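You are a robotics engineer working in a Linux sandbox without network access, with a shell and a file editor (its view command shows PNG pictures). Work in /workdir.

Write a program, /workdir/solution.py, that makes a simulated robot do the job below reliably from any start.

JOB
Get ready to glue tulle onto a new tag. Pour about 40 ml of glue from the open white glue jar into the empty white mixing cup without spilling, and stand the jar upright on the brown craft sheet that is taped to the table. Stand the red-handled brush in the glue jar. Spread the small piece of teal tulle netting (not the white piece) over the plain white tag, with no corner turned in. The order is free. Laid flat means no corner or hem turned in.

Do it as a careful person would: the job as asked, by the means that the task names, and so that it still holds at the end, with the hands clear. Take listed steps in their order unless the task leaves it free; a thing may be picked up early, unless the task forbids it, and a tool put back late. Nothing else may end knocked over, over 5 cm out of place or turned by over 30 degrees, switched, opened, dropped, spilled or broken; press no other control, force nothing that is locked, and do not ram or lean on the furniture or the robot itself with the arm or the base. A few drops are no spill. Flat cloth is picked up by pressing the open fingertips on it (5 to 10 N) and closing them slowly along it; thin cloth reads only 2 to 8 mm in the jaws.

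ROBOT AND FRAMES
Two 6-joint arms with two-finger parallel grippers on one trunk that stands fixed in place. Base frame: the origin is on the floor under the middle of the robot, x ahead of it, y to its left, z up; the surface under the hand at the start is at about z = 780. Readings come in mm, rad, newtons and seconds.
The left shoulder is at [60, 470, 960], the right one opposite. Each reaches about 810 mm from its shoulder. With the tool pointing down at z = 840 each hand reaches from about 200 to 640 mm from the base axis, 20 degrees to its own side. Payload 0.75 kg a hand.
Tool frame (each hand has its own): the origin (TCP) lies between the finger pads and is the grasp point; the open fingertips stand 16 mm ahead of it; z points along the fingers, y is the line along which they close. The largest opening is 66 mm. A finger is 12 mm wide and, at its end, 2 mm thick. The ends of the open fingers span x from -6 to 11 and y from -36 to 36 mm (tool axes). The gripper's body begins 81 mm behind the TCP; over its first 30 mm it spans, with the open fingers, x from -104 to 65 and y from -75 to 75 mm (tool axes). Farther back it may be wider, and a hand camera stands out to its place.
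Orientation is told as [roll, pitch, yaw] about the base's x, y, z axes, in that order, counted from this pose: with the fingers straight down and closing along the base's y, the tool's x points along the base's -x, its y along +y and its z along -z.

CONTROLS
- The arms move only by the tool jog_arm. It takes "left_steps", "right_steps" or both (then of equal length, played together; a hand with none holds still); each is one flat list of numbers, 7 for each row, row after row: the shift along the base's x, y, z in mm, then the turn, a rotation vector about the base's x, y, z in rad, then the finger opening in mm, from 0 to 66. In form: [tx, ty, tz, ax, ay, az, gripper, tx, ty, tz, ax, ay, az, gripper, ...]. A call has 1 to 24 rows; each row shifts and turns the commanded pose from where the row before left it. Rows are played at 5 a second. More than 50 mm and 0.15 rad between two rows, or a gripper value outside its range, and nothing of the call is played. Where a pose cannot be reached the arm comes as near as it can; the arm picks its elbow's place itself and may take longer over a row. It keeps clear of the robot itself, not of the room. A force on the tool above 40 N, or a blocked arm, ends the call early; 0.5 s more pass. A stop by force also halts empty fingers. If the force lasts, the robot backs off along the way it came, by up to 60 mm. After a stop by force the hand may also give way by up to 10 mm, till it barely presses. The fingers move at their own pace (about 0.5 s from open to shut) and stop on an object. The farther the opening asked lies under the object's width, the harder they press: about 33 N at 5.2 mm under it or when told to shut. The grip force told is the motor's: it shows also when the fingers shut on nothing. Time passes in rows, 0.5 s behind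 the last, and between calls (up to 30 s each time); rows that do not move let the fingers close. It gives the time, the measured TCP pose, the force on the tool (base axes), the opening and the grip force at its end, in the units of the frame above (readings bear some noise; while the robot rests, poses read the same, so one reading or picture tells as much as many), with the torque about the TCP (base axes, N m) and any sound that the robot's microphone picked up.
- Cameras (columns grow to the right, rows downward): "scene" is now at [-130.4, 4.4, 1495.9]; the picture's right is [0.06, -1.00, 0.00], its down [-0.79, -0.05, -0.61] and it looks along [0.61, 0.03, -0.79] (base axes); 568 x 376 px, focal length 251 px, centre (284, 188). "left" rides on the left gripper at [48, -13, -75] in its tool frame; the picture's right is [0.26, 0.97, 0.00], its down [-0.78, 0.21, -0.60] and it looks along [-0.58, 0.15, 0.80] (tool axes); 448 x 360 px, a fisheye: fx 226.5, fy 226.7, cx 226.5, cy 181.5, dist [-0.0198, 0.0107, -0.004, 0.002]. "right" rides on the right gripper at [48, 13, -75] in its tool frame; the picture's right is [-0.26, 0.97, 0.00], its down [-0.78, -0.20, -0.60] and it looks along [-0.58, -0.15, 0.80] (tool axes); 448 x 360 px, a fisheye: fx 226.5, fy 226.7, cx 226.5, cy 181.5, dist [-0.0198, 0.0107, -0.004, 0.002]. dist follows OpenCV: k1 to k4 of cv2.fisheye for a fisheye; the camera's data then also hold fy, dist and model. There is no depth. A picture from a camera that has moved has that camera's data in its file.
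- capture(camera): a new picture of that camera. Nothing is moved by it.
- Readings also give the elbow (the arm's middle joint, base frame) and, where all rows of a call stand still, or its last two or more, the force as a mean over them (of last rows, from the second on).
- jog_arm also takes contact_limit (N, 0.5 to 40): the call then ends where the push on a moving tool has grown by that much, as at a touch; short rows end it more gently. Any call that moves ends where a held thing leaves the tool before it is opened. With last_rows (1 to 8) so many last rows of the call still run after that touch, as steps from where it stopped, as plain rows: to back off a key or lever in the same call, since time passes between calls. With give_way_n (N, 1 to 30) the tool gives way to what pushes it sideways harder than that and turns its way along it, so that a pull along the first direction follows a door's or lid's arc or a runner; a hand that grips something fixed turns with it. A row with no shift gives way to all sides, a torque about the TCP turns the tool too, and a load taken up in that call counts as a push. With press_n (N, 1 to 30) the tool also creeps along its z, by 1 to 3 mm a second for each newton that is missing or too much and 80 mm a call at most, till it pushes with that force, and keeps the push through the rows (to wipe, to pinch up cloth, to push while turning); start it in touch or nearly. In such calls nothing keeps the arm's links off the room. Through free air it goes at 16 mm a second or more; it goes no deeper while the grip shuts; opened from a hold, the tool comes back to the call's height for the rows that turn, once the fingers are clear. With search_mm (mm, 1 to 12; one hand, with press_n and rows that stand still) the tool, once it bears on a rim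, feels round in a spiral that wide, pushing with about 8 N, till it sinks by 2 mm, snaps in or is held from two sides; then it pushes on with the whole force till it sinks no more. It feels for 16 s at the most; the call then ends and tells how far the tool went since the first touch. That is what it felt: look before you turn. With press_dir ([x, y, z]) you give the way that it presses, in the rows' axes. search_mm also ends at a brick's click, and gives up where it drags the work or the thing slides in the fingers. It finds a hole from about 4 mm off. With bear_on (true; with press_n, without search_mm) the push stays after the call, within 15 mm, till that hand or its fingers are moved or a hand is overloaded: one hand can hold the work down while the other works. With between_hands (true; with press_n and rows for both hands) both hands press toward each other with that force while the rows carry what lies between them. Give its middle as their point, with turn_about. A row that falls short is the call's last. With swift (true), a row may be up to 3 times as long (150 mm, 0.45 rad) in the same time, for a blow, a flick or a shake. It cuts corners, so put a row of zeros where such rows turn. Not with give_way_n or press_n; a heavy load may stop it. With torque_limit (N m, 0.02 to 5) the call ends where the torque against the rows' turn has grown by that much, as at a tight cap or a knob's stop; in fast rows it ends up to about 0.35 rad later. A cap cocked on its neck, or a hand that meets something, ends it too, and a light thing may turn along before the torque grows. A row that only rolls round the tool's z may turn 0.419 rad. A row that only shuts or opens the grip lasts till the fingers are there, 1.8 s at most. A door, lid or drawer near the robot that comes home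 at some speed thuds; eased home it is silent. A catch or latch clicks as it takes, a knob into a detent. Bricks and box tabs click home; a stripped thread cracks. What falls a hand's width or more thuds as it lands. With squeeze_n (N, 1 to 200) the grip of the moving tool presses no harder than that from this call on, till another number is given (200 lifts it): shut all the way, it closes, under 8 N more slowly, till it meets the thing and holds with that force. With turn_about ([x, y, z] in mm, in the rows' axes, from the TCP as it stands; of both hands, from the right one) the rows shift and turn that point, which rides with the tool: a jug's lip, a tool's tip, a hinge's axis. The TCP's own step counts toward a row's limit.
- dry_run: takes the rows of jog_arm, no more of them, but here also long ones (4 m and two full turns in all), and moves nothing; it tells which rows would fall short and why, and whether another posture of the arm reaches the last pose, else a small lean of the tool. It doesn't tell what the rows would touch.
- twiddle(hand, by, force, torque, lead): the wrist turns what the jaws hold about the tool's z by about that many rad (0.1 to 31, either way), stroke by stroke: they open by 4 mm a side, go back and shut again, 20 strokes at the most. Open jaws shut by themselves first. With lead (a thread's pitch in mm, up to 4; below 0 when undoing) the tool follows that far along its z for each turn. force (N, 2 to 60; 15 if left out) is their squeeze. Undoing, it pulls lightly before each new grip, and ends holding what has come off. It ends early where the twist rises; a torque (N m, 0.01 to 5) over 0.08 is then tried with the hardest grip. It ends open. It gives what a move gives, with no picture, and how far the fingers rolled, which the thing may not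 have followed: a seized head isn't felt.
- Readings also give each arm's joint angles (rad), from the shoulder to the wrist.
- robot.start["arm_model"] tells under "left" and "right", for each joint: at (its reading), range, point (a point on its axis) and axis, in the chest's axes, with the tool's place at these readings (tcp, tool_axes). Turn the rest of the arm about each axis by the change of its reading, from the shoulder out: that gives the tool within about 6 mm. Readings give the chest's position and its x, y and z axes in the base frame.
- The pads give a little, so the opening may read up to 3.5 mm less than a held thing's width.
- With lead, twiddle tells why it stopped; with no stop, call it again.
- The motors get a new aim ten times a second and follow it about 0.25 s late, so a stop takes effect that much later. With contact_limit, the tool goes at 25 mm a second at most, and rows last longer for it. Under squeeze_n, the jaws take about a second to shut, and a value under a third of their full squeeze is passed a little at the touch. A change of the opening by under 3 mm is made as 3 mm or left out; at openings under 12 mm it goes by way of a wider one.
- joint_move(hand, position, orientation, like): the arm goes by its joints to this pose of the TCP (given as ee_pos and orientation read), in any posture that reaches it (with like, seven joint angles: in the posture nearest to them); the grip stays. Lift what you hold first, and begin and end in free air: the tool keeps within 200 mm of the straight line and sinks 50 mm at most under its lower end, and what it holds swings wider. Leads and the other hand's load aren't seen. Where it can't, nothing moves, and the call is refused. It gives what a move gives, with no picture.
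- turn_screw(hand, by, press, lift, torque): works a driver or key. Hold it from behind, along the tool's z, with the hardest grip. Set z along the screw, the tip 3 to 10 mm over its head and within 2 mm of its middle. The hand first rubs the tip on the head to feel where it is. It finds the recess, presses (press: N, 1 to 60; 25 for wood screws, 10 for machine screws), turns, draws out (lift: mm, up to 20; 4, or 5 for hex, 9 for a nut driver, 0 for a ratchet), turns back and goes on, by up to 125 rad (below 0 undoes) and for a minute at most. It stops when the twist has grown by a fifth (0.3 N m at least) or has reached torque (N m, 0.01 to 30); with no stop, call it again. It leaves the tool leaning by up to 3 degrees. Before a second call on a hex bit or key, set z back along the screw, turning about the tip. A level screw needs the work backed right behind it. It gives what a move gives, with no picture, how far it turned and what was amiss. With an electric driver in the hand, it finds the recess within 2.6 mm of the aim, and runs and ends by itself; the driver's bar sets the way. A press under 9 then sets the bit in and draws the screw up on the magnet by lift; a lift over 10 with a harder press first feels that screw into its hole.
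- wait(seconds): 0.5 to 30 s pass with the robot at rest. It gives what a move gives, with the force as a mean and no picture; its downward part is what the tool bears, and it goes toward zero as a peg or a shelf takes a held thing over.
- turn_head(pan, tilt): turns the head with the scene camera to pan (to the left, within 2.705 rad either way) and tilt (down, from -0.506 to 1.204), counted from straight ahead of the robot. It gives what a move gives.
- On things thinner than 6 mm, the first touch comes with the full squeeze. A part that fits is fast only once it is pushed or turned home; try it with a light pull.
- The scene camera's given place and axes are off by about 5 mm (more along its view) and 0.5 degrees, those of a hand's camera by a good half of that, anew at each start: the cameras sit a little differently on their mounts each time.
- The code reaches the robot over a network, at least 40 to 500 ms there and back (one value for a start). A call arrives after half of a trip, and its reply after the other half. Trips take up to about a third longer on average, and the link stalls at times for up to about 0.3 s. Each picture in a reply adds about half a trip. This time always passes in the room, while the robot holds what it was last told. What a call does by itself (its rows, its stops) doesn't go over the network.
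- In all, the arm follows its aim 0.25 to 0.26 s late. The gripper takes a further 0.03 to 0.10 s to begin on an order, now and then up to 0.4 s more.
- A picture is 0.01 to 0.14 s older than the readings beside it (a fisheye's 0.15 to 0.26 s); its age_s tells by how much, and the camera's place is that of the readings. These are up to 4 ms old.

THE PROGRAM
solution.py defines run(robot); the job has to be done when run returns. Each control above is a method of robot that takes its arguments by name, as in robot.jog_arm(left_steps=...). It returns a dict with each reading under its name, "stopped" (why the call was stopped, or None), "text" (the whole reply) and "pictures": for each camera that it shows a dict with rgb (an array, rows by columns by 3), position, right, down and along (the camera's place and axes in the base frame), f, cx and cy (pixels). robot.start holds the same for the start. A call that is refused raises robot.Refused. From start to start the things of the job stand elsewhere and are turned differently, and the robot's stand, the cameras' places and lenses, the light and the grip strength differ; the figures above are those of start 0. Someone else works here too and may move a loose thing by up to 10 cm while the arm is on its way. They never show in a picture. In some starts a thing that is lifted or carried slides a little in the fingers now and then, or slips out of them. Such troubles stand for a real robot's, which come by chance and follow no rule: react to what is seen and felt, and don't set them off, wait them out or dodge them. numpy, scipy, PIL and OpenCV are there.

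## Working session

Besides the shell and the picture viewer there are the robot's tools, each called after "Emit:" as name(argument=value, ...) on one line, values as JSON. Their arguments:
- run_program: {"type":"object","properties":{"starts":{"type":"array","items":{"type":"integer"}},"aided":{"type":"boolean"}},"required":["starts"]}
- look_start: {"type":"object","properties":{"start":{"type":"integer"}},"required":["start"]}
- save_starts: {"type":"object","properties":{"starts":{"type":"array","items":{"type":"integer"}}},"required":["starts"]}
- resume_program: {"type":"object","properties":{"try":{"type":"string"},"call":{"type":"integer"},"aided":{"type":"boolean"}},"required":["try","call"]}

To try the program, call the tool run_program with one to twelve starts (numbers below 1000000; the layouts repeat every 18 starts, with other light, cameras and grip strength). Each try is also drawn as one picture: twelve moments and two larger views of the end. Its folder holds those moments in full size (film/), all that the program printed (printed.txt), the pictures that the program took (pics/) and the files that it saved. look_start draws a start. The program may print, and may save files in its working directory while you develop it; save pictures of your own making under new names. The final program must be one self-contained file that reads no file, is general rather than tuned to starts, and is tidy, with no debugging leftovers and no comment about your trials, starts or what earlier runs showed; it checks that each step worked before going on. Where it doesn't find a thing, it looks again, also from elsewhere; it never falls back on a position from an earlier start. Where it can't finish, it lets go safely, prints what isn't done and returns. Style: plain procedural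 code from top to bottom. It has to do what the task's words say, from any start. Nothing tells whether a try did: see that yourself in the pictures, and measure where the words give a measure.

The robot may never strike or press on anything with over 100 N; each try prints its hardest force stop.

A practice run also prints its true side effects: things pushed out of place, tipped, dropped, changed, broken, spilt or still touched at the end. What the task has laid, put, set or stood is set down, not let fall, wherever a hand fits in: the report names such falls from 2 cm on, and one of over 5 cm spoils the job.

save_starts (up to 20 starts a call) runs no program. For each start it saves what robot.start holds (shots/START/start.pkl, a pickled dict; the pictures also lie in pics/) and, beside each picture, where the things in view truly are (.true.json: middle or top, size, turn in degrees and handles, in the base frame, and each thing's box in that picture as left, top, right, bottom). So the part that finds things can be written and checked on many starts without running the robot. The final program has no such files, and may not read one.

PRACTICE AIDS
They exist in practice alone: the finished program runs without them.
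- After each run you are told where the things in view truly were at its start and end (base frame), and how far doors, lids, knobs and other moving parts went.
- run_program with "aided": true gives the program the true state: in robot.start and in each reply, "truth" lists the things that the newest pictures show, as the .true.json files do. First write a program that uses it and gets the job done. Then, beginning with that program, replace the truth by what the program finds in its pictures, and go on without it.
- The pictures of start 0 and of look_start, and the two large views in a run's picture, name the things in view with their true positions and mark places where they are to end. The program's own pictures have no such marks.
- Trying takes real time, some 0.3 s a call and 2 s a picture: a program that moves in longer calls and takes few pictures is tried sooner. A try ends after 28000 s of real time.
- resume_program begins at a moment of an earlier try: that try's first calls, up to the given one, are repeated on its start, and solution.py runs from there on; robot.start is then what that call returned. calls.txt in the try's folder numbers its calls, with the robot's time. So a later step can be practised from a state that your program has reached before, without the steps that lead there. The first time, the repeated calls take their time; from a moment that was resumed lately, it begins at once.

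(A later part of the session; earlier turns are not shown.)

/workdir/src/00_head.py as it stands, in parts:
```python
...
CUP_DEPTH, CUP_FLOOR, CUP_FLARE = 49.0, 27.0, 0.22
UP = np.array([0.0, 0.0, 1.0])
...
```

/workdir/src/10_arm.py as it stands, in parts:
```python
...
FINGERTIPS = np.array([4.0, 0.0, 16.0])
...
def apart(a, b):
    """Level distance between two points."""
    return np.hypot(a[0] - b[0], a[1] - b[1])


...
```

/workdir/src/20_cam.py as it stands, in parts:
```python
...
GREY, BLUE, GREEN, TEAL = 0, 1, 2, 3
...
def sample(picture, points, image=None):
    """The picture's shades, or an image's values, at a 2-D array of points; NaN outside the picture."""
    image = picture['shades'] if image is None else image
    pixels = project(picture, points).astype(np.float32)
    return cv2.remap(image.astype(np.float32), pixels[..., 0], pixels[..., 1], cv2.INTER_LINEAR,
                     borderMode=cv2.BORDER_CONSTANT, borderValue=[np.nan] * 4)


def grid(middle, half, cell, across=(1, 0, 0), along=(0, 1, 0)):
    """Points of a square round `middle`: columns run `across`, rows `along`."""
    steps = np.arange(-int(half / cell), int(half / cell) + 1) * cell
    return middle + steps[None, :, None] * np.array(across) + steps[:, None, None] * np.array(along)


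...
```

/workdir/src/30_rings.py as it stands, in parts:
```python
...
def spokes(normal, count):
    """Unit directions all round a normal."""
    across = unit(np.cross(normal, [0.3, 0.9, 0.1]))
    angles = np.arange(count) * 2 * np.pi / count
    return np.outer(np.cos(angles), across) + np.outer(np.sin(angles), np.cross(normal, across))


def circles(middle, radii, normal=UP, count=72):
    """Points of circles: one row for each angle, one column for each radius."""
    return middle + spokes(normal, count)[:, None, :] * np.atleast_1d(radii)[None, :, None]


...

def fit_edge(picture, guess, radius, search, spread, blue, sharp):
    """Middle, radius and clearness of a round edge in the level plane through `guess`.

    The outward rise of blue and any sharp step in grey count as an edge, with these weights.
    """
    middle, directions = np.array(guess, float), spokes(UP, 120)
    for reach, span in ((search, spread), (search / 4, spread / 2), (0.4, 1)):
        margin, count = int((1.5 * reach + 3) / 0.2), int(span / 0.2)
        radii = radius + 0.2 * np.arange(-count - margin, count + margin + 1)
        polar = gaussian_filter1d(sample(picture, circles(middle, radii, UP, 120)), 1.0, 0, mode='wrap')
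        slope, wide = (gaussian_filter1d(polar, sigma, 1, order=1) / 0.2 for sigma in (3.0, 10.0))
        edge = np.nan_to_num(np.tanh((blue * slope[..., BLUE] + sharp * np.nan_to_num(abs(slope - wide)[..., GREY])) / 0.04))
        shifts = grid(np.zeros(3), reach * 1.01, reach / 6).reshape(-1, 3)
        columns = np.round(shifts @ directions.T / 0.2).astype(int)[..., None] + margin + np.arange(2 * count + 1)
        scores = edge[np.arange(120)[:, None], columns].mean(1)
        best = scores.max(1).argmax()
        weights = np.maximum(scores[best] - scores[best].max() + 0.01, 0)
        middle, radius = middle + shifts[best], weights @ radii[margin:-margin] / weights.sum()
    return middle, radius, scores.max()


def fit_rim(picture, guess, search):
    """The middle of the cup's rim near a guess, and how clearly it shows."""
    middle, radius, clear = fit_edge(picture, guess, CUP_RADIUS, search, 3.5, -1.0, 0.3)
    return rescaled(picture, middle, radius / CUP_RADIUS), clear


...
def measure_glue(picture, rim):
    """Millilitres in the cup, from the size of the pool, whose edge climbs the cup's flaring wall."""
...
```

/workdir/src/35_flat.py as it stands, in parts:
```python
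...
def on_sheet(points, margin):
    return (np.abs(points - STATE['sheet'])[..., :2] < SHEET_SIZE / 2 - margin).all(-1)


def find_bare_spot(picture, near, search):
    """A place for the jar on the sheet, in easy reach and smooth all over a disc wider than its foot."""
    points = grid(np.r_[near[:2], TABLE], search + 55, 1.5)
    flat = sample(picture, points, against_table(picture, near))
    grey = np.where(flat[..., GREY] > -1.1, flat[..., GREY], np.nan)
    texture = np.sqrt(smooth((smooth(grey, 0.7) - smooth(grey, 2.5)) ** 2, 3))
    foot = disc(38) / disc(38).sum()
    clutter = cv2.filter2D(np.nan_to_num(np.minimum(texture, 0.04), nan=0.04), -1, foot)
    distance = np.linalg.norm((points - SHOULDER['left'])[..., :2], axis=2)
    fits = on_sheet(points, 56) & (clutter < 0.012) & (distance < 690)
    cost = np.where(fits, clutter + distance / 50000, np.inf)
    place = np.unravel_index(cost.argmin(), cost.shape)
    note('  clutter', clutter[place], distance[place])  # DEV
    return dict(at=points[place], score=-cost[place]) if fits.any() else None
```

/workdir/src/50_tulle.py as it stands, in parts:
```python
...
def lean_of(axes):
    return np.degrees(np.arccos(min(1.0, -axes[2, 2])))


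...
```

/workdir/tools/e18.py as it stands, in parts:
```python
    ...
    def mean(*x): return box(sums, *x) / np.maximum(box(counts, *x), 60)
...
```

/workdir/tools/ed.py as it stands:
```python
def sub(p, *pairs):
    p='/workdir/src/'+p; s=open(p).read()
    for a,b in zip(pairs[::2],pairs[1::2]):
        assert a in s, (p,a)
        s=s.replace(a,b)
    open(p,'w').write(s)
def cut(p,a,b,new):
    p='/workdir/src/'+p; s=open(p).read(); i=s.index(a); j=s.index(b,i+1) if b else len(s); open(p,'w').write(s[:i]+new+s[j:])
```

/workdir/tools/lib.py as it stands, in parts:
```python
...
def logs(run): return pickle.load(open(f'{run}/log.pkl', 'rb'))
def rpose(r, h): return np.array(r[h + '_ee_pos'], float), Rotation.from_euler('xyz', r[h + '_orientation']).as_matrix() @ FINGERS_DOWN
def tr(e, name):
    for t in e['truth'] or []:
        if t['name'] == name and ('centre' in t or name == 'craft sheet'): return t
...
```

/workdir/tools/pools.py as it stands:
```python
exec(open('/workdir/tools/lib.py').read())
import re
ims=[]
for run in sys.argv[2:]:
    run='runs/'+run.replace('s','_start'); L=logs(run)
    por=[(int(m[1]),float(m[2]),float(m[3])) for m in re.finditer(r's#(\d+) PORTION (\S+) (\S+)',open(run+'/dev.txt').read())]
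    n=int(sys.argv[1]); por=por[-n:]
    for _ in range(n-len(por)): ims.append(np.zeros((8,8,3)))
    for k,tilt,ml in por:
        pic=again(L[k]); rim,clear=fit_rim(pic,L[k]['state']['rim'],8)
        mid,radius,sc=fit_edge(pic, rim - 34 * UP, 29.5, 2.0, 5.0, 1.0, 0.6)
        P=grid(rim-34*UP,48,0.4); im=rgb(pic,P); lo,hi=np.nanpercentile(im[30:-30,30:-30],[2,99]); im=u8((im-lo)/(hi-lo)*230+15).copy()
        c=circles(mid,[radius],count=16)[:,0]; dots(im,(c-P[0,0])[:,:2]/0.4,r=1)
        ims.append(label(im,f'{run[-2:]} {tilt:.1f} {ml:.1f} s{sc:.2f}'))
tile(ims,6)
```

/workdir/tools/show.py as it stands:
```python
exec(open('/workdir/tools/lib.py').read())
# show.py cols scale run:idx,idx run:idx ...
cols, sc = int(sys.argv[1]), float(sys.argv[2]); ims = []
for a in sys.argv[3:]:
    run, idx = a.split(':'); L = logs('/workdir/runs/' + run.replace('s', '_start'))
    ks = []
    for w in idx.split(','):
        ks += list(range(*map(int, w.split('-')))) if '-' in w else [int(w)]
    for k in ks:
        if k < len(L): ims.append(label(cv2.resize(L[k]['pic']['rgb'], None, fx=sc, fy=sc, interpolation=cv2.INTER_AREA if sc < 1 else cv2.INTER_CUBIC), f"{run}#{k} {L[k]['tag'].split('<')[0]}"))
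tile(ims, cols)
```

View /workdir/view/a.png

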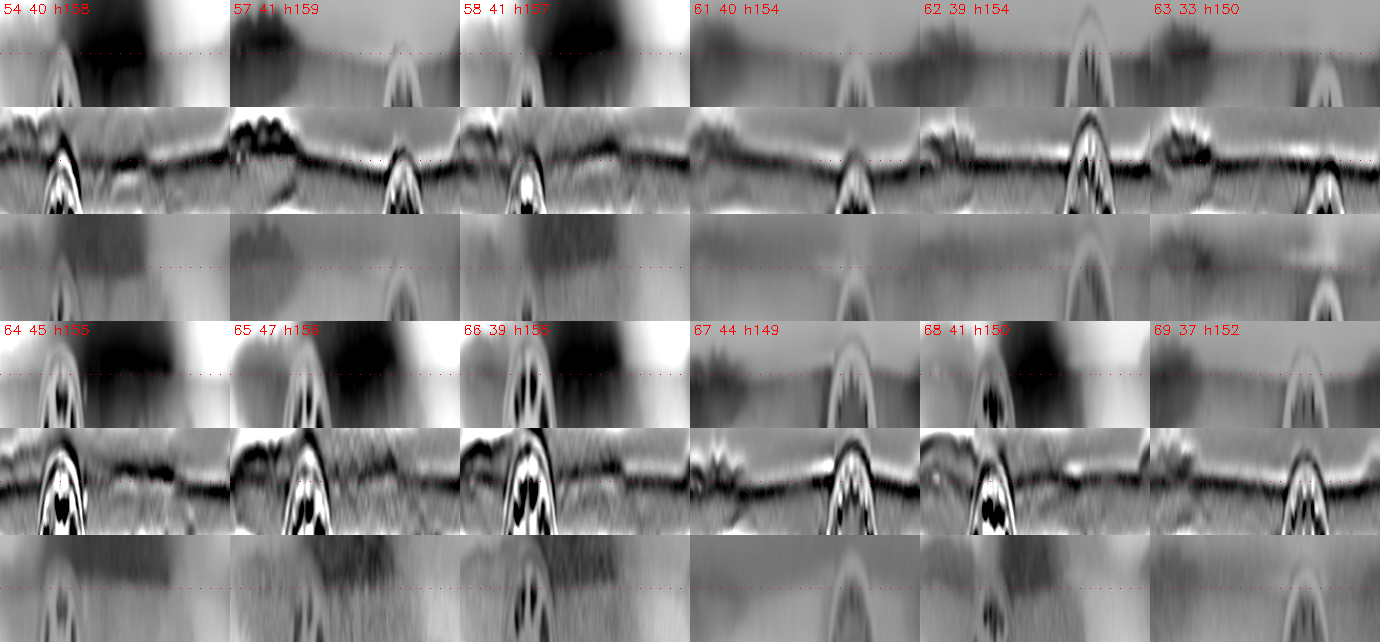

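```bash
cd /workdir; cat > tools/ev_glue2.py <<'E'
exec(open('/workdir/tools/lib.py').read())
G=pickle.load(open('/tmp/glue.pkl','rb'))
def fit2(picture, guess, radius, search, spread, feat):
    middle, directions = np.array(guess, float), spokes(UP, 120)
    for reach, span in ((search, spread), (search / 4, spread / 2), (0.4, 1)):
        margin, count = int((1.5 * reach + 3) / 0.2), int(span / 0.2)
        radii = radius + 0.2 * np.arange(-count - margin, count + margin + 1)
        polar = gaussian_filter1d(sample(picture, circles(middle, radii, UP, 120)), 1.0, 0, mode='wrap')
        edge = np.nan_to_num(np.tanh(feat(polar) / 0.04))
        shifts = grid(np.zeros(3), reach * 1.01, reach / 6).reshape(-1, 3)
        columns = np.round(shifts @ directions.T / 0.2).astype(int)[..., None] + margin + np.arange(2 * count + 1)
        scores = edge[np.arange(120)[:, None], columns].mean(1)
        best = scores.max(1).argmax()
        weights = np.maximum(scores[best] - scores[best].max() + 0.01, 0)
        middle, radius = middle + shifts[best], weights @ radii[margin:-margin] / weights.sum()
    return middle, radius, scores.max()
levels = np.arange(0, CUP_DEPTH, 0.25); RAD=CUP_FLOOR + CUP_FLARE * levels
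VOL=np.pi * levels * (CUP_FLOOR ** 2 + CUP_FLOOR * RAD + RAD ** 2) / 3000
def ml(radius,h): return np.interp(radius / (h + 34), RAD / (h + CUP_DEPTH - levels), VOL)
def rad(v,h): return np.interp(v,VOL,RAD / (h + CUP_DEPTH - levels))*(h+34)
def d(p,s,o): return gaussian_filter1d(p,s,1)if o==0 else np.gradient(d(p,s,o-1),axis=1)/0.2
def F(blue,sharp,ridge,fall=0,sr=3.5):
    return lambda p: blue*d(p[...,BLUE],3,1)+sharp*np.nan_to_num(abs(d(p[...,GREY],3,1)-d(p[...,GREY],10,1)))+ridge*d(p[...,GREY],sr,2)-fall*d(p[...,GREY],3,1)
def ev(name,feat,show=False):
    R=[]
    for g in G:
        if g['ml'] is None and not show: continue
        fs=[(fit2(p,m-34*UP,29.5,2.0,5.0,feat),(p['position']-m)[2]) for p,m in g['pics']]
        R.append((g,np.median([f[1] for f,h in fs]),np.mean([h for f,h in fs]),np.mean([f[2] for f,h in fs])))
    off=np.median([r-rad(g['ml'],h) for g,r,h,s in R if g['ml']])
    err=np.array([ml(r-off,h)-g['ml'] for g,r,h,s in R if g['ml']]); emp=np.array([ml(r-off,h) for g,r,h,s in R if g['ml']==0])
    print(name,f'off {off:.2f} rms {np.sqrt(np.mean(err**2)):.1f} max {np.abs(err).max():.1f} empty top',np.sort(emp)[-3:],flush=True)
    if show:
        print(err); last=None
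        for g,r,h,s in R:
            if (g['run'],g['start'])!=last: print(); last=(g['run'],g['start']); print(*last,end=': ')
            print(f"{g['tilt']:.1f}>{ml(r-off,h):.0f}({s:.2f})"+(f"={g['ml']}" if g['ml'] else ''),end=' ')
        print()
if __name__=='__main__' and len(sys.argv)<2:
  for a in [(1,0.6,0),(0,0,1),(0,0,2),(1,0,0.5),(1,0,1),(2,0,1),(1,0,2),(1,0.3,1),(1,0,1,0.3),(1,0,1,0,2.5),(1,0,2,0,5),(1,0,0,0.5),(1,0,0)]: ev(a,F(*a))
elif __name__=='__main__': a=eval(sys.argv[1]); ev(a,F(*a),True)
E
time python3 tools/ev_glue2.py
```

```text
(1, 0.6, 0) off -0.09 rms 4.2 max 12.2 empty top [21.5 25.8 38.2]
(0, 0, 1) off 0.64 rms 5.8 max 14.0 empty top [3.4 4.9 9.8]
(0, 0, 2) off 0.59 rms 5.3 max 10.1 empty top [ 4.5  5.  11. ]
(1, 0, 0.5) off 0.71 rms 4.6 max 9.6 empty top [ 7.8  8.8 10.3]
(1, 0, 1) off 0.64 rms 4.8 max 9.8 empty top [ 8.2  8.5 10. ]
(2, 0, 1) off 0.59 rms 4.6 max 9.5 empty top [ 9.4 10.  10.8]
(1, 0, 2) off 0.60 rms 5.1 max 10.0 empty top [ 5.  11.3 14.8]
(1, 0.3, 1) off 0.55 rms 4.8 max 9.6 empty top [ 5.   6.8 11.2]
(1, 0, 1, 0.3) off 0.32 rms 5.9 max 14.8 empty top [2.1 3.  3.7]
(1, 0, 1, 0, 2.5) off 0.61 rms 4.7 max 9.7 empty top [ 5.5  8.1 10.2]
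(1, 0, 2, 0, 5) off 0.62 rms 5.5 max 10.5 empty top [ 4.6  6.8 10.8]
(1, 0, 0, 0.5) off -1.18 rms 11.1 max 27.3 empty top [ 1.9 31.9 81.4]
(1, 0, 0) off 0.41 rms 5.4 max 11.4 empty top [66.7 74.  74.8]
real	0m27.532s
user	0m27.003s
sys	0m0.467s
```

```bash
cd /workdir; python3 tools/ev_glue2.py "(1,0,0.7)"; python3 tools/ev_glue2.py "(1,0.6,0)" | sed -n 2p
```

```text
(1, 0, 0.7) off 0.68 rms 4.7 max 9.7 empty top [7.9 8.  9.6]
[ 4.3 -6.8  2.   0.1  0.  -3.7 -5.4 -2.9  3.3 -4.   0.8 -5.2  3.2  3.   2.1 -9.5 -9.7 -4.8  1.4 -6.7  3.6]

024 1: 45.0>7(0.30) 99.0>61(0.61)=57 
024 11: 45.0>0(0.64) 99.0>61(0.66)=68 
024 15: 45.0>4(0.35) 99.0>42(0.72)=40 
024 2: 45.0>0(0.45) 99.0>39(0.64)=39 
024 3: 45.0>3(0.43) 99.0>39(0.61)=39 
024 4: 45.0>0(0.58) 99.0>46(0.64)=50 
024 5: 45.0>0(0.41) 99.0>44(0.64)=49 
024 6: 45.0>0(0.55) 99.0>46(0.71)=49 
024 7: 45.0>0(0.43) 99.0>40(0.62)=37 
025 36: 51.0>0(0.44) 56.7>1(0.59) 61.9>20(0.76) 65.0>33(0.77) 
025 37: 51.0>7(0.34) 57.0>6(0.42) 63.0>9(0.57) 69.0>30(0.71) 70.8>41(0.61) 
025 38: 51.0>6(0.41) 54.6>0(0.51) 60.6>10(0.75) 66.5>31(0.53) 68.1>44(0.64) 
025 39: 51.0>2(0.49) 57.0>2(0.57) 63.0>22(0.70) 66.0>37(0.63) 66.6>41(0.65) 
025 40: 51.0>0(0.46) 57.0>0(0.46) 63.0>2(0.48) 67.9>5(0.72) 73.5>17(0.70) 76.2>30(0.68) 77.3>36(0.67) 
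025 41: 51.0>0(0.46) 57.0>0(0.51) 62.4>24(0.59) 66.4>21(0.75) 68.9>33(0.77) 
025 42: 51.0>0(0.60) 57.0>0(0.41) 62.9>5(0.66) 68.3>23(0.60) 70.7>35(0.56) 
025 47: 51.0>0(0.55) 57.0>0(0.36) 63.0>5(0.54) 68.0>23(0.59) 69.1>30(0.64) 
025 48: 51.0>0(0.62) 57.0>0(0.60) 63.0>0(0.51) 68.9>19(0.52) 73.5>26(0.56) 74.3>31(0.53) 
025 53: 51.0>8(0.31) 57.0>10(0.31) 63.0>20(0.56) 67.1>38(0.69) 67.9>44(0.71) 
026 54: 51.0>0(0.37) 56.4>0(0.48) 61.4>16(0.65) 65.2>36(0.70)=40 
026 57: 51.0>4(0.47) 57.0>0(0.58) 63.0>20(0.74) 66.5>35(0.62) 67.2>42(0.64)=41 
026 58: 51.0>0(0.47) 57.0>1(0.36) 60.6>21(0.56) 65.1>33(0.67) 66.2>29(0.73) 67.4>36(0.70)=41 
026 61: 51.0>0(0.33) 57.0>4(0.46) 62.8>18(0.67) 67.2>37(0.64) 68.0>43(0.58)=40 
026 62: 51.0>0(0.37) 57.0>4(0.45) 63.0>15(0.65) 67.7>34(0.61) 69.1>42(0.71)=39 
026 63: 51.0>3(0.40) 57.0>0(0.57) 63.0>23(0.67) 66.0>35(0.75)=33 
026 64: 51.0>0(0.60) 57.0>0(0.51) 63.0>23(0.69) 68.2>23(0.73) 70.2>35(0.69)=45 
026 65: 51.0>0(0.52) 57.0>3(0.26) 63.0>4(0.55) 68.2>38(0.58) 69.8>37(0.61)=47 
026 66: 51.0>0(0.58) 57.0>0(0.46) 63.0>12(0.62) 67.0>34(0.56)=39 
026 67: 51.0>10(0.40) 53.8>4(0.39) 59.8>2(0.44) 65.8>17(0.83) 70.8>37(0.62) 71.5>45(0.63)=44 
026 68: 51.0>0(0.37) 57.0>4(0.40) 61.8>13(0.49) 65.2>19(0.58) 68.0>28(0.62) 69.1>34(0.57)=41 
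026 69: 51.0>8(0.34) 57.0>5(0.50) 63.0>22(0.60) 66.3>41(0.64)=37 
[-0.  -9.6 -1.  -1.3  0.3 -0.7 -1.  -1.9  1.6 -0.9  0.6 -0.9  1.3  0.8 12.2 -2.4  3.7 -1.5  0.6  4.4  9.1]
```

```bash
cd /workdir; cat > /tmp/b.py <<'E'
__name__='x'
exec(open('/workdir/tools/ev_glue2.py').read())
def A(blue,sharp,ridge=0,sh=0,s=3,w=10,sb=3):
    def f(p):
        g=p[...,GREY]; a,b=d(g,s,1),d(g,w,1)
        return blue*d(p[...,BLUE],sb,1)+sharp*np.nan_to_num(np.maximum(abs(a)-abs(b),0))+ridge*np.roll(d(g,3.5,2),-sh,1)
    return f
for a in [(1,0.6),(1,1),(1,2),(0.5,1),(1,1,0,0,2),(1,1,0,0,2,6),(1,1,0.3,2),(1,1,0.3,3),(1,1,0.15,3),(1,0.6,0.2,2),(2,1,0.3,2),(2,2,0.5,2),(1,1,0.2,2,2,6),(1,2,0.3,2,2,6)]: ev(a,A(*a))
E
python3 /tmp/b.py
```

```text
(1, 0.6) off -0.10 rms 2.3 max 6.4 empty top [14.3 22.7 26.2]
(1, 1) off -0.14 rms 2.3 max 6.4 empty top [ 3.7  4.1 13.5]
(1, 2) off -0.16 rms 4.5 max 16.4 empty top [3.8 4.1 4.4]
(0.5, 1) off -0.16 rms 4.1 max 16.6 empty top [3.1 4.1 4.2]
(1, 1, 0, 0, 2) off -0.14 rms 2.2 max 6.0 empty top [2.8 3.7 4.2]
(1, 1, 0, 0, 2, 6) off -0.06 rms 1.9 max 5.3 empty top [10.5 12.  22.2]
(1, 1, 0.3, 2) off -0.01 rms 2.6 max 6.6 empty top [2.5 2.5 4.2]
(1, 1, 0.3, 3) off -0.05 rms 2.8 max 6.6 empty top [2.6 2.7 4.4]
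(1, 1, 0.15, 3) off -0.08 rms 2.3 max 6.2 empty top [2.6 3.5 3.6]
(1, 0.6, 0.2, 2) off 0.03 rms 2.5 max 6.9 empty top [2.5 2.6 6.5]
(2, 1, 0.3, 2) off 0.03 rms 2.6 max 6.1 empty top [2.8 3.1 8.6]
(2, 2, 0.5, 2) off -0.06 rms 2.8 max 5.8 empty top [2.9 3.9 4.5]
(1, 1, 0.2, 2, 2, 6) off -0.02 rms 2.1 max 4.9 empty top [2.2 2.7 2.9]
(1, 2, 0.3, 2, 2, 6) off -0.13 rms 2.5 max 5.7 empty top [3.1 3.2 3.6]
```

```bash
cd /workdir; sed -i '$d' /tmp/b.py; cp /tmp/b.py /tmp/c.py; echo "ev('a',A(1,1,0,0,2),True); ev('b',A(1,1,0.2,2,2,6),True)" >> /tmp/c.py; python3 /tmp/c.py | sed -E 's/\(0\.[0-9]+\)//g' | grep -v "^024"
```

```text
a off -0.14 rms 2.2 max 6.0 empty top [2.8 3.7 4.2]
[-0.  -6.  -0.8 -0.7  0.4 -0.1 -0.7 -1.3  2.3 -0.5  0.4 -1.5  0.1  0.4  3.1 -2.6  4.  -0.4  0.4  4.4  0.8]

025 36: 51.0>1 56.7>7 61.9>24 65.0>37 
025 37: 51.0>2 57.0>4 63.0>9 69.0>31 70.8>41 
025 38: 51.0>1 54.6>2 60.6>11 66.5>31 68.1>44 
025 39: 51.0>2 57.0>5 63.0>25 66.0>36 66.6>42 
025 40: 51.0>3 57.0>2 63.0>15 67.9>13 73.5>24 76.2>34 77.3>44 
025 41: 51.0>1 57.0>12 62.4>19 66.4>28 68.9>40 
025 42: 51.0>0 57.0>1 62.9>13 68.3>28 70.7>41 
025 47: 51.0>3 57.0>7 63.0>16 68.0>36 69.1>43 
025 48: 51.0>2 57.0>1 63.0>10 68.9>18 73.5>37 74.3>42 
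025 53: 51.0>2 57.0>4 63.0>19 67.1>35 67.9>41 
026 54: 51.0>3 56.4>6 61.4>20 65.2>39=40 
026 57: 51.0>3 57.0>7 63.0>22 66.5>36 67.2>41=41 
026 58: 51.0>4 57.0>22 60.6>7 65.1>31 66.2>33 67.4>40=41 
026 61: 51.0>2 57.0>11 62.8>17 67.2>35 68.0>40=40 
026 62: 51.0>1 57.0>4 63.0>16 67.7>30 69.1>39=39 
026 63: 51.0>3 57.0>7 63.0>24 66.0>36=33 
026 64: 51.0>2 57.0>1 63.0>16 68.2>30 70.2>42=45 
026 65: 51.0>2 57.0>2 63.0>13 68.2>40 69.8>51=47 
026 66: 51.0>2 57.0>4 63.0>24 67.0>39=39 
026 67: 51.0>2 53.8>4 59.8>0 65.8>15 70.8>37 71.5>44=44 
026 68: 51.0>1 57.0>3 61.8>12 65.2>26 68.0>40 69.1>45=41 
026 69: 51.0>1 57.0>6 63.0>23 66.3>38=37 
b off -0.02 rms 2.1 max 4.9 empty top [2.2 2.7 2.9]
[ 1.6 -4.9  0.2 -0.9  0.  -0.7 -1.4 -1.9  2.  -1.1  0.9 -1.8  1.9  1.4  2.9 -3.5 -3.6 -1.7  0.4  3.1  0.9]

025 36: 51.0>0 56.7>6 61.9>23 65.0>36 
025 37: 51.0>1 57.0>5 63.0>9 69.0>31 70.8>41 
025 38: 51.0>0 54.6>1 60.6>10 66.5>31 68.1>43 
025 39: 51.0>1 57.0>8 63.0>24 66.0>37 66.6>42 
025 40: 51.0>0 57.0>1 63.0>3 67.9>11 73.5>23 76.2>33 77.3>39 
025 41: 51.0>0 57.0>11 62.4>19 66.4>27 68.9>39 
025 42: 51.0>0 57.0>0 62.9>12 68.3>28 70.7>40 
025 47: 51.0>0 57.0>5 63.0>19 68.0>31 69.1>42 
025 48: 51.0>0 57.0>0 63.0>5 68.9>16 73.5>35 74.3>41 
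025 53: 51.0>2 57.0>4 63.0>19 67.1>37 67.9>42 
026 54: 51.0>1 56.4>6 61.4>20 65.2>39=40 
026 57: 51.0>2 57.0>7 63.0>23 66.5>35 67.2>42=41 
026 58: 51.0>2 57.0>4 60.6>17 65.1>33 66.2>33 67.4>39=41 
026 61: 51.0>1 57.0>8 62.8>17 67.2>36 68.0>42=40 
026 62: 51.0>1 57.0>4 63.0>15 67.7>33 69.1>40=39 
026 63: 51.0>2 57.0>7 63.0>24 66.0>36=33 
026 64: 51.0>0 57.0>0 63.0>15 68.2>30 70.2>41=45 
026 65: 51.0>0 57.0>0 63.0>12 68.2>40 69.8>43=47 
026 66: 51.0>0 57.0>0 63.0>19 67.0>37=39 
026 67: 51.0>2 53.8>2 59.8>3 65.8>15 70.8>37 71.5>44=44 
026 68: 51.0>0 57.0>12 61.8>11 65.2>25 68.0>32 69.1>44=41 
026 69: 51.0>1 57.0>7 63.0>22 66.3>38=37 
```

```bash
cd /workdir; cat > /tmp/ed4.py <<'E'
exec(open('/workdir/tools/ed.py').read())
sub('30_rings.py', '''def fit_edge(picture, guess, radius, search, spread, blue, sharp):
    """Middle, radius and clearness of a round edge in the level plane through `guess`.

    The outward rise of blue and any sharp step in grey count as an edge, with these weights.
    """
''', '''def slope(polar, sigma):
    """The outward rise per mm of a shade that is sampled along spokes in steps of 0.2 mm."""
    return gaussian_filter1d(polar, sigma, 1, order=1) / 0.2


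def rim_edge(polar):
    """The cup's rim shows as a fall of blue and a sharp step in grey."""
    grey = polar[..., GREY]
    return 0.3 * np.nan_to_num(abs(slope(grey, 3) - slope(grey, 10))) - slope(polar[..., BLUE], 3)


def pool_edge(polar):
    """The pool's edge shows as a rise of blue, a sharp step in grey and a dark line just outside."""
    grey = polar[..., GREY]
    step = np.nan_to_num(np.maximum(abs(slope(grey, 2)) - abs(slope(grey, 6)), 0))
    dark = np.roll(np.gradient(slope(grey, 3.5), 0.2, axis=1), -2, 1)
    return slope(polar[..., BLUE], 3) + step + 0.2 * dark


def fit_edge(picture, guess, radius, search, spread, kind):
    """Middle, radius and clearness of a round edge of some kind in the level plane through `guess`."""
''', '''        slope, wide = (gaussian_filter1d(polar, sigma, 1, order=1) / 0.2 for sigma in (3.0, 10.0))
        edge = np.nan_to_num(np.tanh((blue * slope[..., BLUE] + sharp * np.nan_to_num(abs(slope - wide)[..., GREY])) / 0.04))
''', '''        edge = np.nan_to_num(np.tanh(kind(polar) / 0.04))
''', "search, 3.5, -1.0, 0.3)", "search, 3.5, rim_edge)", "29.5, 2.0, 5.0, 1.0, 0.6)", "29.5, 2.0, 5.0, pool_edge)")
sub('35_flat.py', "on_sheet(points, 56)", "on_sheet(points, 63)")
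E
python3 /tmp/ed4.py; sed -i 's/29.5, 2.0, 5.0, 1.0, 0.6/29.5, 2.0, 5.0, pool_edge/' tools/pools.py; cat > tools/ev_glue3.py <<'E'
exec(open('/workdir/tools/lib.py').read())
G=pickle.load(open('/tmp/glue.pkl','rb'))
print(np.array([np.median([measure_glue(p,m) for p,m in g['pics']])-g['ml'] for g in G if g['ml']]))
print(np.array([np.median([measure_glue(p,m) for p,m in g['pics']]) for g in G if g['ml']==0]))
E
python3 tools/ev_glue3.py; for s in runs/025_start*; do echo ${s: -2}; sed -n '/  laid/,/sheet/p' $s/dev.txt | grep -E "notice|OVER" | cut -c1-130; done
```

```text
[ 1.5 -5.   0.1 -1.  -0.2 -0.8 -1.7 -2.1  1.8 -1.3  1.1 -2.   1.7  1.3  2.7 -3.7 -3.7 -1.8  0.2  3.   0.7]
[0.9 0.  1.3 0.  0.9 0.  0.  2.9 2.6 0.  1.  0.  0.9 0.  0.  0.  0.  0.  1.7 0.5 2.1 2.  1.2 0.6 1.8 0.  0.  0.  1.6 0.  1.4]
36
108s#14   notice tag ([373.3 103.1 781.4], 0.73) err[3.3 -12.9]
108s#14   notice tulle ([376.1 96.4 782.0], 1.01) err[3.1 -12.6]
108s#14 OVER 6.8 -2.63 1.01 T[373.0 109.0 784.0] cz [4, 2, 3, 7] top 11.0 open 0.99 off[7.2 -2.58]
37
62s#10   notice tag ([448.5 137.8 779.8], 0.71) err[0.47 8.8]
62s#10   notice tulle ([445.5 142.8 782.0], 1.03) err[0.47 8.8]
62s#10 OVER -5.8 0.43 0.99 T[445.0 134.0 785.0] cz [2, 2, 3, 12] top 12.0 open 0.98 off[-5.8 0.41]
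38
99s#13   notice tag ([447.2 74.8 781.7], 0.73) err[-3.8 0.83]
99s#13   notice tulle ([450.2 69.8 782.0], 1.03) err[-1.77 1.83]
99s#13 OVER 1.42 -5.7 0.98 T[452.0 68.0 785.0] cz [9, 0, 3, 4] top 10.0 open 0.96 off[-0.48 -6.1]
39
100s#13   notice tag ([353.3 185.0 780.5], 0.73) err[0.25 3.0]
100s#13   notice tulle ([358.1 186.2 782.0], 1.03) err[1.12 3.2]
100s#13 OVER 0.38 -5.0 1.00 T[357.0 183.0 784.0] cz [3, 2, 3, 5] top 11.0 open 1.0 off[0.15 -4.1]
40
146s#19   notice tag ([468.6 173.8 781.6], 0.69) err[-3.4 -6.2]
146s#19   notice tulle ([471.1 166.7 782.0], 1.03) err[-3.9 -6.3]
146s#19 OVER -2.18 7.3 1.02 T[475.0 173.0 784.0] cz [3, 0, 3, 5] top 10.0 open 0.96 off[-2.63 7.1]
41
66s#10   notice tag ([344.9 94.8 780.6], 0.74) err[-0.11 -0.24]
66s#10   notice tulle ([344.4 92.8 782.0], 1.03) err[1.39 -1.24]
66s#10 OVER -1.80 1.00 1.00 T[343.0 94.0 784.0] cz [2, 2, 4, 6] top 11.0 open 0.97 off[-0.45 2.19]
42
64s#10   notice tag ([375.3 78.4 782.1], 0.67) err[-1.69 4.4]
64s#10   notice tulle ([378.8 82.8 782.0], 1.03) err[-1.20 3.8]
64s#10 OVER 3.7 4.1 1.01 T[380.0 79.0 784.0] cz [4, 1, 3, 12] top 12.0 open 0.99 off[3.3 4.8]
47
120s#14   notice tag ([350.0 312.0 781.8], 0.73) err[-1.95 -1.00]
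120s#14   notice tulle ([356.7 305.8 782.0], 1.02) err[-0.27 -2.20]
120s#14 OVER 0.51 9.1 1.01 T[357.0 308.0 784.0] cz [3, 2, 2, 5] top 11.0 open 1.0 off[0.49 7.1]
48
116s#14   notice tag ([349.3 125.7 782.6], 0.67) err[-3.7 -1.32]
116s#14   notice tulle ([349.1 121.6 782.0], 1.03) err[-2.91 -2.37]
116s#14 OVER 3.0 -2.70 1.02 T[352.0 124.0 784.0] cz [4, 2, 3, 5] top 11.0 open 0.99 off[1.84 -2.57]
53
78s#10   notice tag ([486.5 77.9 778.8], 0.76) err[-1.45 8.9]
78s#10   notice tulle ([472.2 86.8 782.0], 0.95) err[-0.81 7.8]
78s#10 OVER -9.1 -14.3 0.97 T[473.0 79.0 785.0] cz [3, 2, 3, 12] top 12.0 open 0.99 off[-10.3 -14.8]
```

```bash
cd /workdir; sed -n '/notice tag/,/OVER/p' runs/025_start53/dev.txt | cut -c1-190 | head -24; python3 tools/show.py 3 1.0 025s53:10 025s40:19 025s38:13
```

```text
30s#5   notice tag ([486.8 80.1 778.1], 0.82) err[-1.25 11.1]
34s#6   notice tulle ([488.0 -38.2 782.0], 1.04) err[-2.00 12.8]
34s#6 OVER 118.3 -0.25 0.92 T[490.0 -51.0 783.0] cz [0, 1, 1, 2] top 9.0 open 0.99 off[120.0 -0.09]
78s#10   notice tag ([486.5 77.9 778.8], 0.76) err[-1.45 8.9]
78s#10   notice tulle ([472.2 86.8 782.0], 0.95) err[-0.81 7.8]
78s#10 OVER -9.1 -14.3 0.97 T[473.0 79.0 785.0] cz [3, 2, 3, 12] top 12.0 open 0.99 off[-10.3 -14.8]
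```

View /workdir/view/a.png

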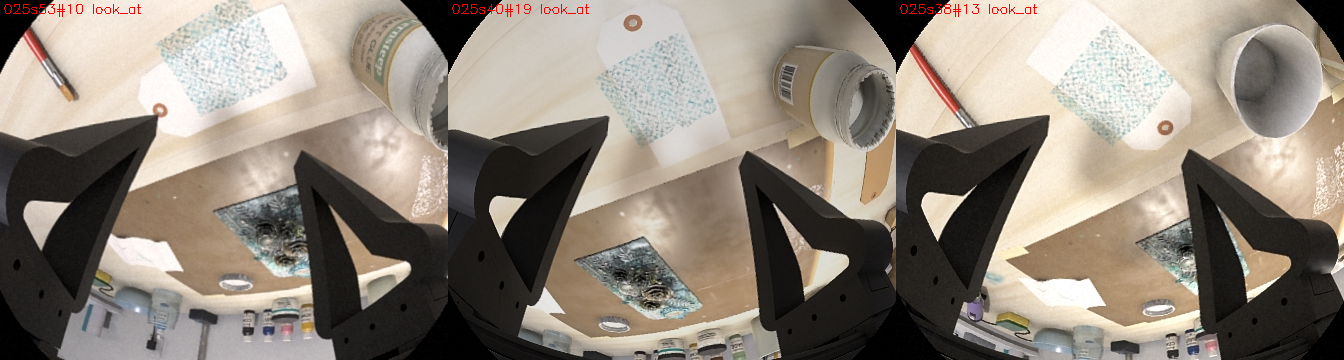

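```bash
cd /workdir; sed -n '/^34s/,/^78s/p' runs/025_start53/dev.txt | cut -c1-150 | head -14; grep -h -E "PINCH|RESULT" runs/023_start{17,2,15}/dev.txt runs/022_start*/dev.txt | sed -E 's/cz.*open/open/' | cut -c1-120 | paste - - | head -14
```

```text
34s#6   notice tulle ([488.0 -38.2 782.0], 1.04) err[-2.00 12.8]
34s#6 OVER 118.3 -0.25 0.92 T[490.0 -51.0 783.0] cz [0, 1, 1, 2] top 9.0 open 0.99 off[120.0 -0.09]
34s#6 plan 19.4 [-0.14 0.99 0.00] 30.0 [-0.01 1.00 0.00] 4777.0 T[490.0 -51.0 783.0] cz [0, 1, 1, 2] top 9.0 open 0.99
39s#7   notice tulle ([502.2 -40.3 782.0], 1.04) err[12.2 10.7]
43s#8   hem offset -3.8 0.03
46s#8   sunk [-0.36 -2.02 3.1] [-5.2 9.5 4.9]
49s#8   pressed [0.94 -3.3 2.97] [-11.5 19.3 7.0]
49s#9   hem offset -3.8 0.03
49s#9   down 1.57 0.38 784.0 T[491.0 -54.0 783.0] cz [0, 1, 1, 4] top 10.0 open 0.99
58s#9 PINCH 0.60 8.9 lean 36.0 T[493.0 -49.0 784.0] cz [8, 1, 1, 17] top 17.0 open 0.94
60s#9   lifted [-4.4 3.9 -8.1] T[493.0 -40.0 787.0] cz [25, 0, 3, 24] top 25.0 open 0.9
69s#9   laid T[473.0 79.0 786.0] cz [17, 2, 2, 8] top 17.0 open 0.97 [-10.1 13.5 4.1]
78s#10   notice tag ([486.5 77.9 778.8], 0.76) err[-1.45 8.9]
53s#9 PINCH 1.00 10.6 lean 36.0 T[494.0 -50.0 784.0] open 0.93	72s#10 RESULT T[477.0 79.0 785.0] open 0.99 off[-10.2 -10.8]
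75s#12 PINCH 1.20 11.9 lean 18.0 T[478.0 -21.0 786.0] open 0.8	93s#13 RESULT T[459.0 77.0 786.0] open 0.94 off[8.5 0.98]
49s#9 PINCH 1.50 9.6 lean 20.0 T[442.0 -46.0 784.0] open 0.93	68s#10 RESULT T[451.0 72.0 784.0] open 0.99 off[-0.41 2.20]
63s#12 PINCH 1.00 10.6 -1.60 T[489.0 5.0 783.0] open 0.97	87s#18 RESULT T[374.0 112.0 784.0] open 1.0 off[5.6 0.30]
59s#9 PINCH 1.30 11.1 -1.82 T[440.0 -50.0 784.0] open 0.95	84s#15 RESULT T[443.0 133.0 785.0] open 0.99 off[-6.1 -1.80]
95s#14 PINCH 1.00 11.2 -1.57 T[440.0 -63.0 785.0] open 0.89	118s#21 RESULT T[352.0 125.0 785.0] open 0.97 off[1.03 -1.98]
62s#11 PINCH 0.80 8.9 2.09 T[441.0 -45.0 785.0] open 0.91	85s#18 RESULT T[347.0 139.0 785.0] open 0.99 off[-2.94 12.3]
45s#9 PINCH 1.50 11.5 1.17 T[442.0 -44.0 784.0] open 0.84	64s#14 RESULT T[451.0 82.0 785.0] open 0.95 off[-3.2 -7.4]
81s#11 PINCH 1.80 16.3 1.93 T[487.0 -42.0 785.0] open 0.84	134s#18 PINCH 1.40 15.1 -1.42 T[479.0 -31.0 784.0] open 0.86
153s#23 RESULT T[473.0 84.0 786.0] open 0.91 off[-15.5 -15.5]	55s#9 PINCH 1.30 11.5 -1.52 T[492.0 -45.0 786.0] open 0.84
83s#16 RESULT T[488.0 181.0 786.0] open 0.96 off[-16.0 -0.16]	51s#9 PINCH 1.00 10.7 -1.83 T[491.0 4.0 784.0] open 0.95
81s#15 RESULT T[346.0 95.0 784.0] open 0.99 off[-0.26 -0.97]	57s#9 PINCH 1.60 9.0 -1.66 T[441.0 -46.0 784.0] open 0.94
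82s#15 RESULT T[375.0 71.0 784.0] open 0.99 off[-2.20 -2.85]	53s#9 PINCH 1.40 13.3 -2.33 T[492.0 -49.0 785.0] open 0.85
75s#15 RESULT T[453.0 135.0 786.0] open 0.89 off[2.63 -4.7]	
```

```bash
cd /workdir; cat > /tmp/a.py <<'E'
exec(open('/workdir/tools/lib.py').read())
import re
def vec(s): return np.array([float(x) for x in s.split()])
R=[]
for run in sorted(glob.glob('runs/02[235]_start*')):
    txt=open(run+'/dev.txt').read().split('\n'); L=logs(run)
    ps=[i for i,l in enumerate(txt) if ' PINCH ' in l and float(l.split()[2])>0.3]
    if not ps: continue
    i=ps[-1]; k=int(re.search(r'#(\d+)',txt[i])[1]); inside=float(txt[i].split()[3])
    ip=max(j for j in range(i) if ' plan ' in txt[j]); out=vec(re.search(r'\[(.*?)\]',txt[ip])[1])
    it=max(j for j in range(ip) if 'notice tulle ([' in txt[j]); first=vec(re.search(r'\(\[(.*?)\]',txt[it])[1])
    p,a=rpose(L[k]['reply'],'left'); tips=p+a@FINGERTIPS
    centre=tips+out*(inside-9)-out*37
    res=[l for l in txt[i:] if 'RESULT' in l or 'OVER' in l]
    if not res: continue
    T=vec(re.search(r'T\[(.*?)\]',res[0])[1]); g=[tr(e,'white chipboard tag') for e in L[k:k+8]]; g=[x for x in g if x][-1]['centre']
    old=(T-g)[:2]; b=(first-centre)[:2]; R.append((old,b))
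    print(run[5:],'lean',round(lean_of(a)),'dist',round(apart(first,g)),'old',old,'b',b,'new',old-b)
for w in (0,0.4,0.6,0.8,1): print(w,np.sqrt(np.mean([np.sum((o-w*b)**2) for o,b in R])),max(np.linalg.norm(o-w*b) for o,b in R))
E
python3 /tmp/a.py
```

```text
022_start0 lean 19 dist 184 old [ 4. -4.] b [-3.3 -4.4] new [7.3 0.4]
022_start1 lean 14 dist 167 old [-5.  4.] b [-7.   9.4] new [ 2.  -5.4]
022_start12 lean 27 dist 214 old [-1. -2.] b [ 1.4 -2.6] new [-2.4  0.6]
022_start13 lean 15 dist 221 old [  4. -12.] b [ 6.5 -0.5] new [ -2.5 -11.5]
022_start15 lean 16 dist 123 old [1. 8.] b [-2.1  1.8] new [3.1 6.2]
022_start17 lean 25 dist 97 old [-15.  16.] b [-15.    2.3] new [-0.  13.7]
022_start4 lean 34 dist 238 old [16.  1.] b [ 8.7 -3.9] new [7.3 4.9]
022_start5 lean 12 dist 175 old [1. 0.] b [-5.  1.] new [ 6. -1.]
022_start6 lean 14 dist 135 old [-2. -3.] b [-3.1  1.1] new [ 1.1 -4.1]
022_start9 lean 31 dist 189 old [-2. -5.] b [2.9 1.9] new [-4.9 -6.9]
023_start10 lean 19 dist 155 old [-1.  0.] b [-2.7  5.9] new [ 1.7 -5.9]
023_start11 lean 4 dist 373 old [ 0. -7.] b [-2.3  1.6] new [ 2.3 -8.6]
023_start15 lean 20 dist 124 old [ 1. -2.] b [-3.7  2.8] new [ 4.7 -4.8]
023_start16 lean 1 dist 156 old [13.  9.] b [3.  5.5] new [10.   3.5]
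023_start17 lean 37 dist 104 old [-11.  10.] b [-12.6  16.3] new [ 1.6 -6.3]
023_start2 lean 18 dist 100 old [8. 3.] b [0.4 0.2] new [7.6 2.8]
023_start22 lean 5 dist 184 old [5. 3.] b [-1.9 -1.8] new [6.9 4.8]
023_start6 lean 14 dist 136 old [ 0. -2.] b [-3.2  1.5] new [ 3.2 -3.5]
023_start9 lean 4 dist 140 old [-1. -2.] b [0.1 1.6] new [-1.1 -3.6]
025_start36 lean 4 dist 155 old [ 3. -7.] b [ 0.4 -7.2] new [2.6 0.2]
025_start37 lean 16 dist 168 old [-3.  5.] b [-2.   8.9] new [-1.  -3.9]
025_start38 lean 22 dist 108 old [ 1. -6.] b [ 0.5 -3.1] new [ 0.5 -2.9]
025_start39 lean 5 dist 241 old [4. 1.] b [1.2 6.1] new [ 2.8 -5.1]
025_start40 lean 1 dist 195 old [ 3. -7.] b [-0.9 -4.8] new [ 3.9 -2.2]
025_start41 lean 15 dist 174 old [-2. -1.] b [-2.1  2.7] new [ 0.1 -3.7]
025_start42 lean 16 dist 134 old [3. 5.] b [0.8 3.4] new [2.2 1.6]
025_start47 lean 4 dist 373 old [ 5. -5.] b [4.3 3.4] new [ 0.7 -8.4]
025_start48 lean 4 dist 187 old [-1. -3.] b [-2.3  0.4] new [ 1.3 -3.4]
025_start53 lean 37 dist 107 old [-15.  10.] b [-15.1  10.5] new [ 0.1 -0.5]
0 9.009573452339653 21.93171219946131
0.4 7.266981630109941 17.570191816864533
0.6 6.774989493906366 15.814159869220674
0.8 6.621232082206069 14.484835473299617
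1 6.828595532321054 13.706934720763835
```

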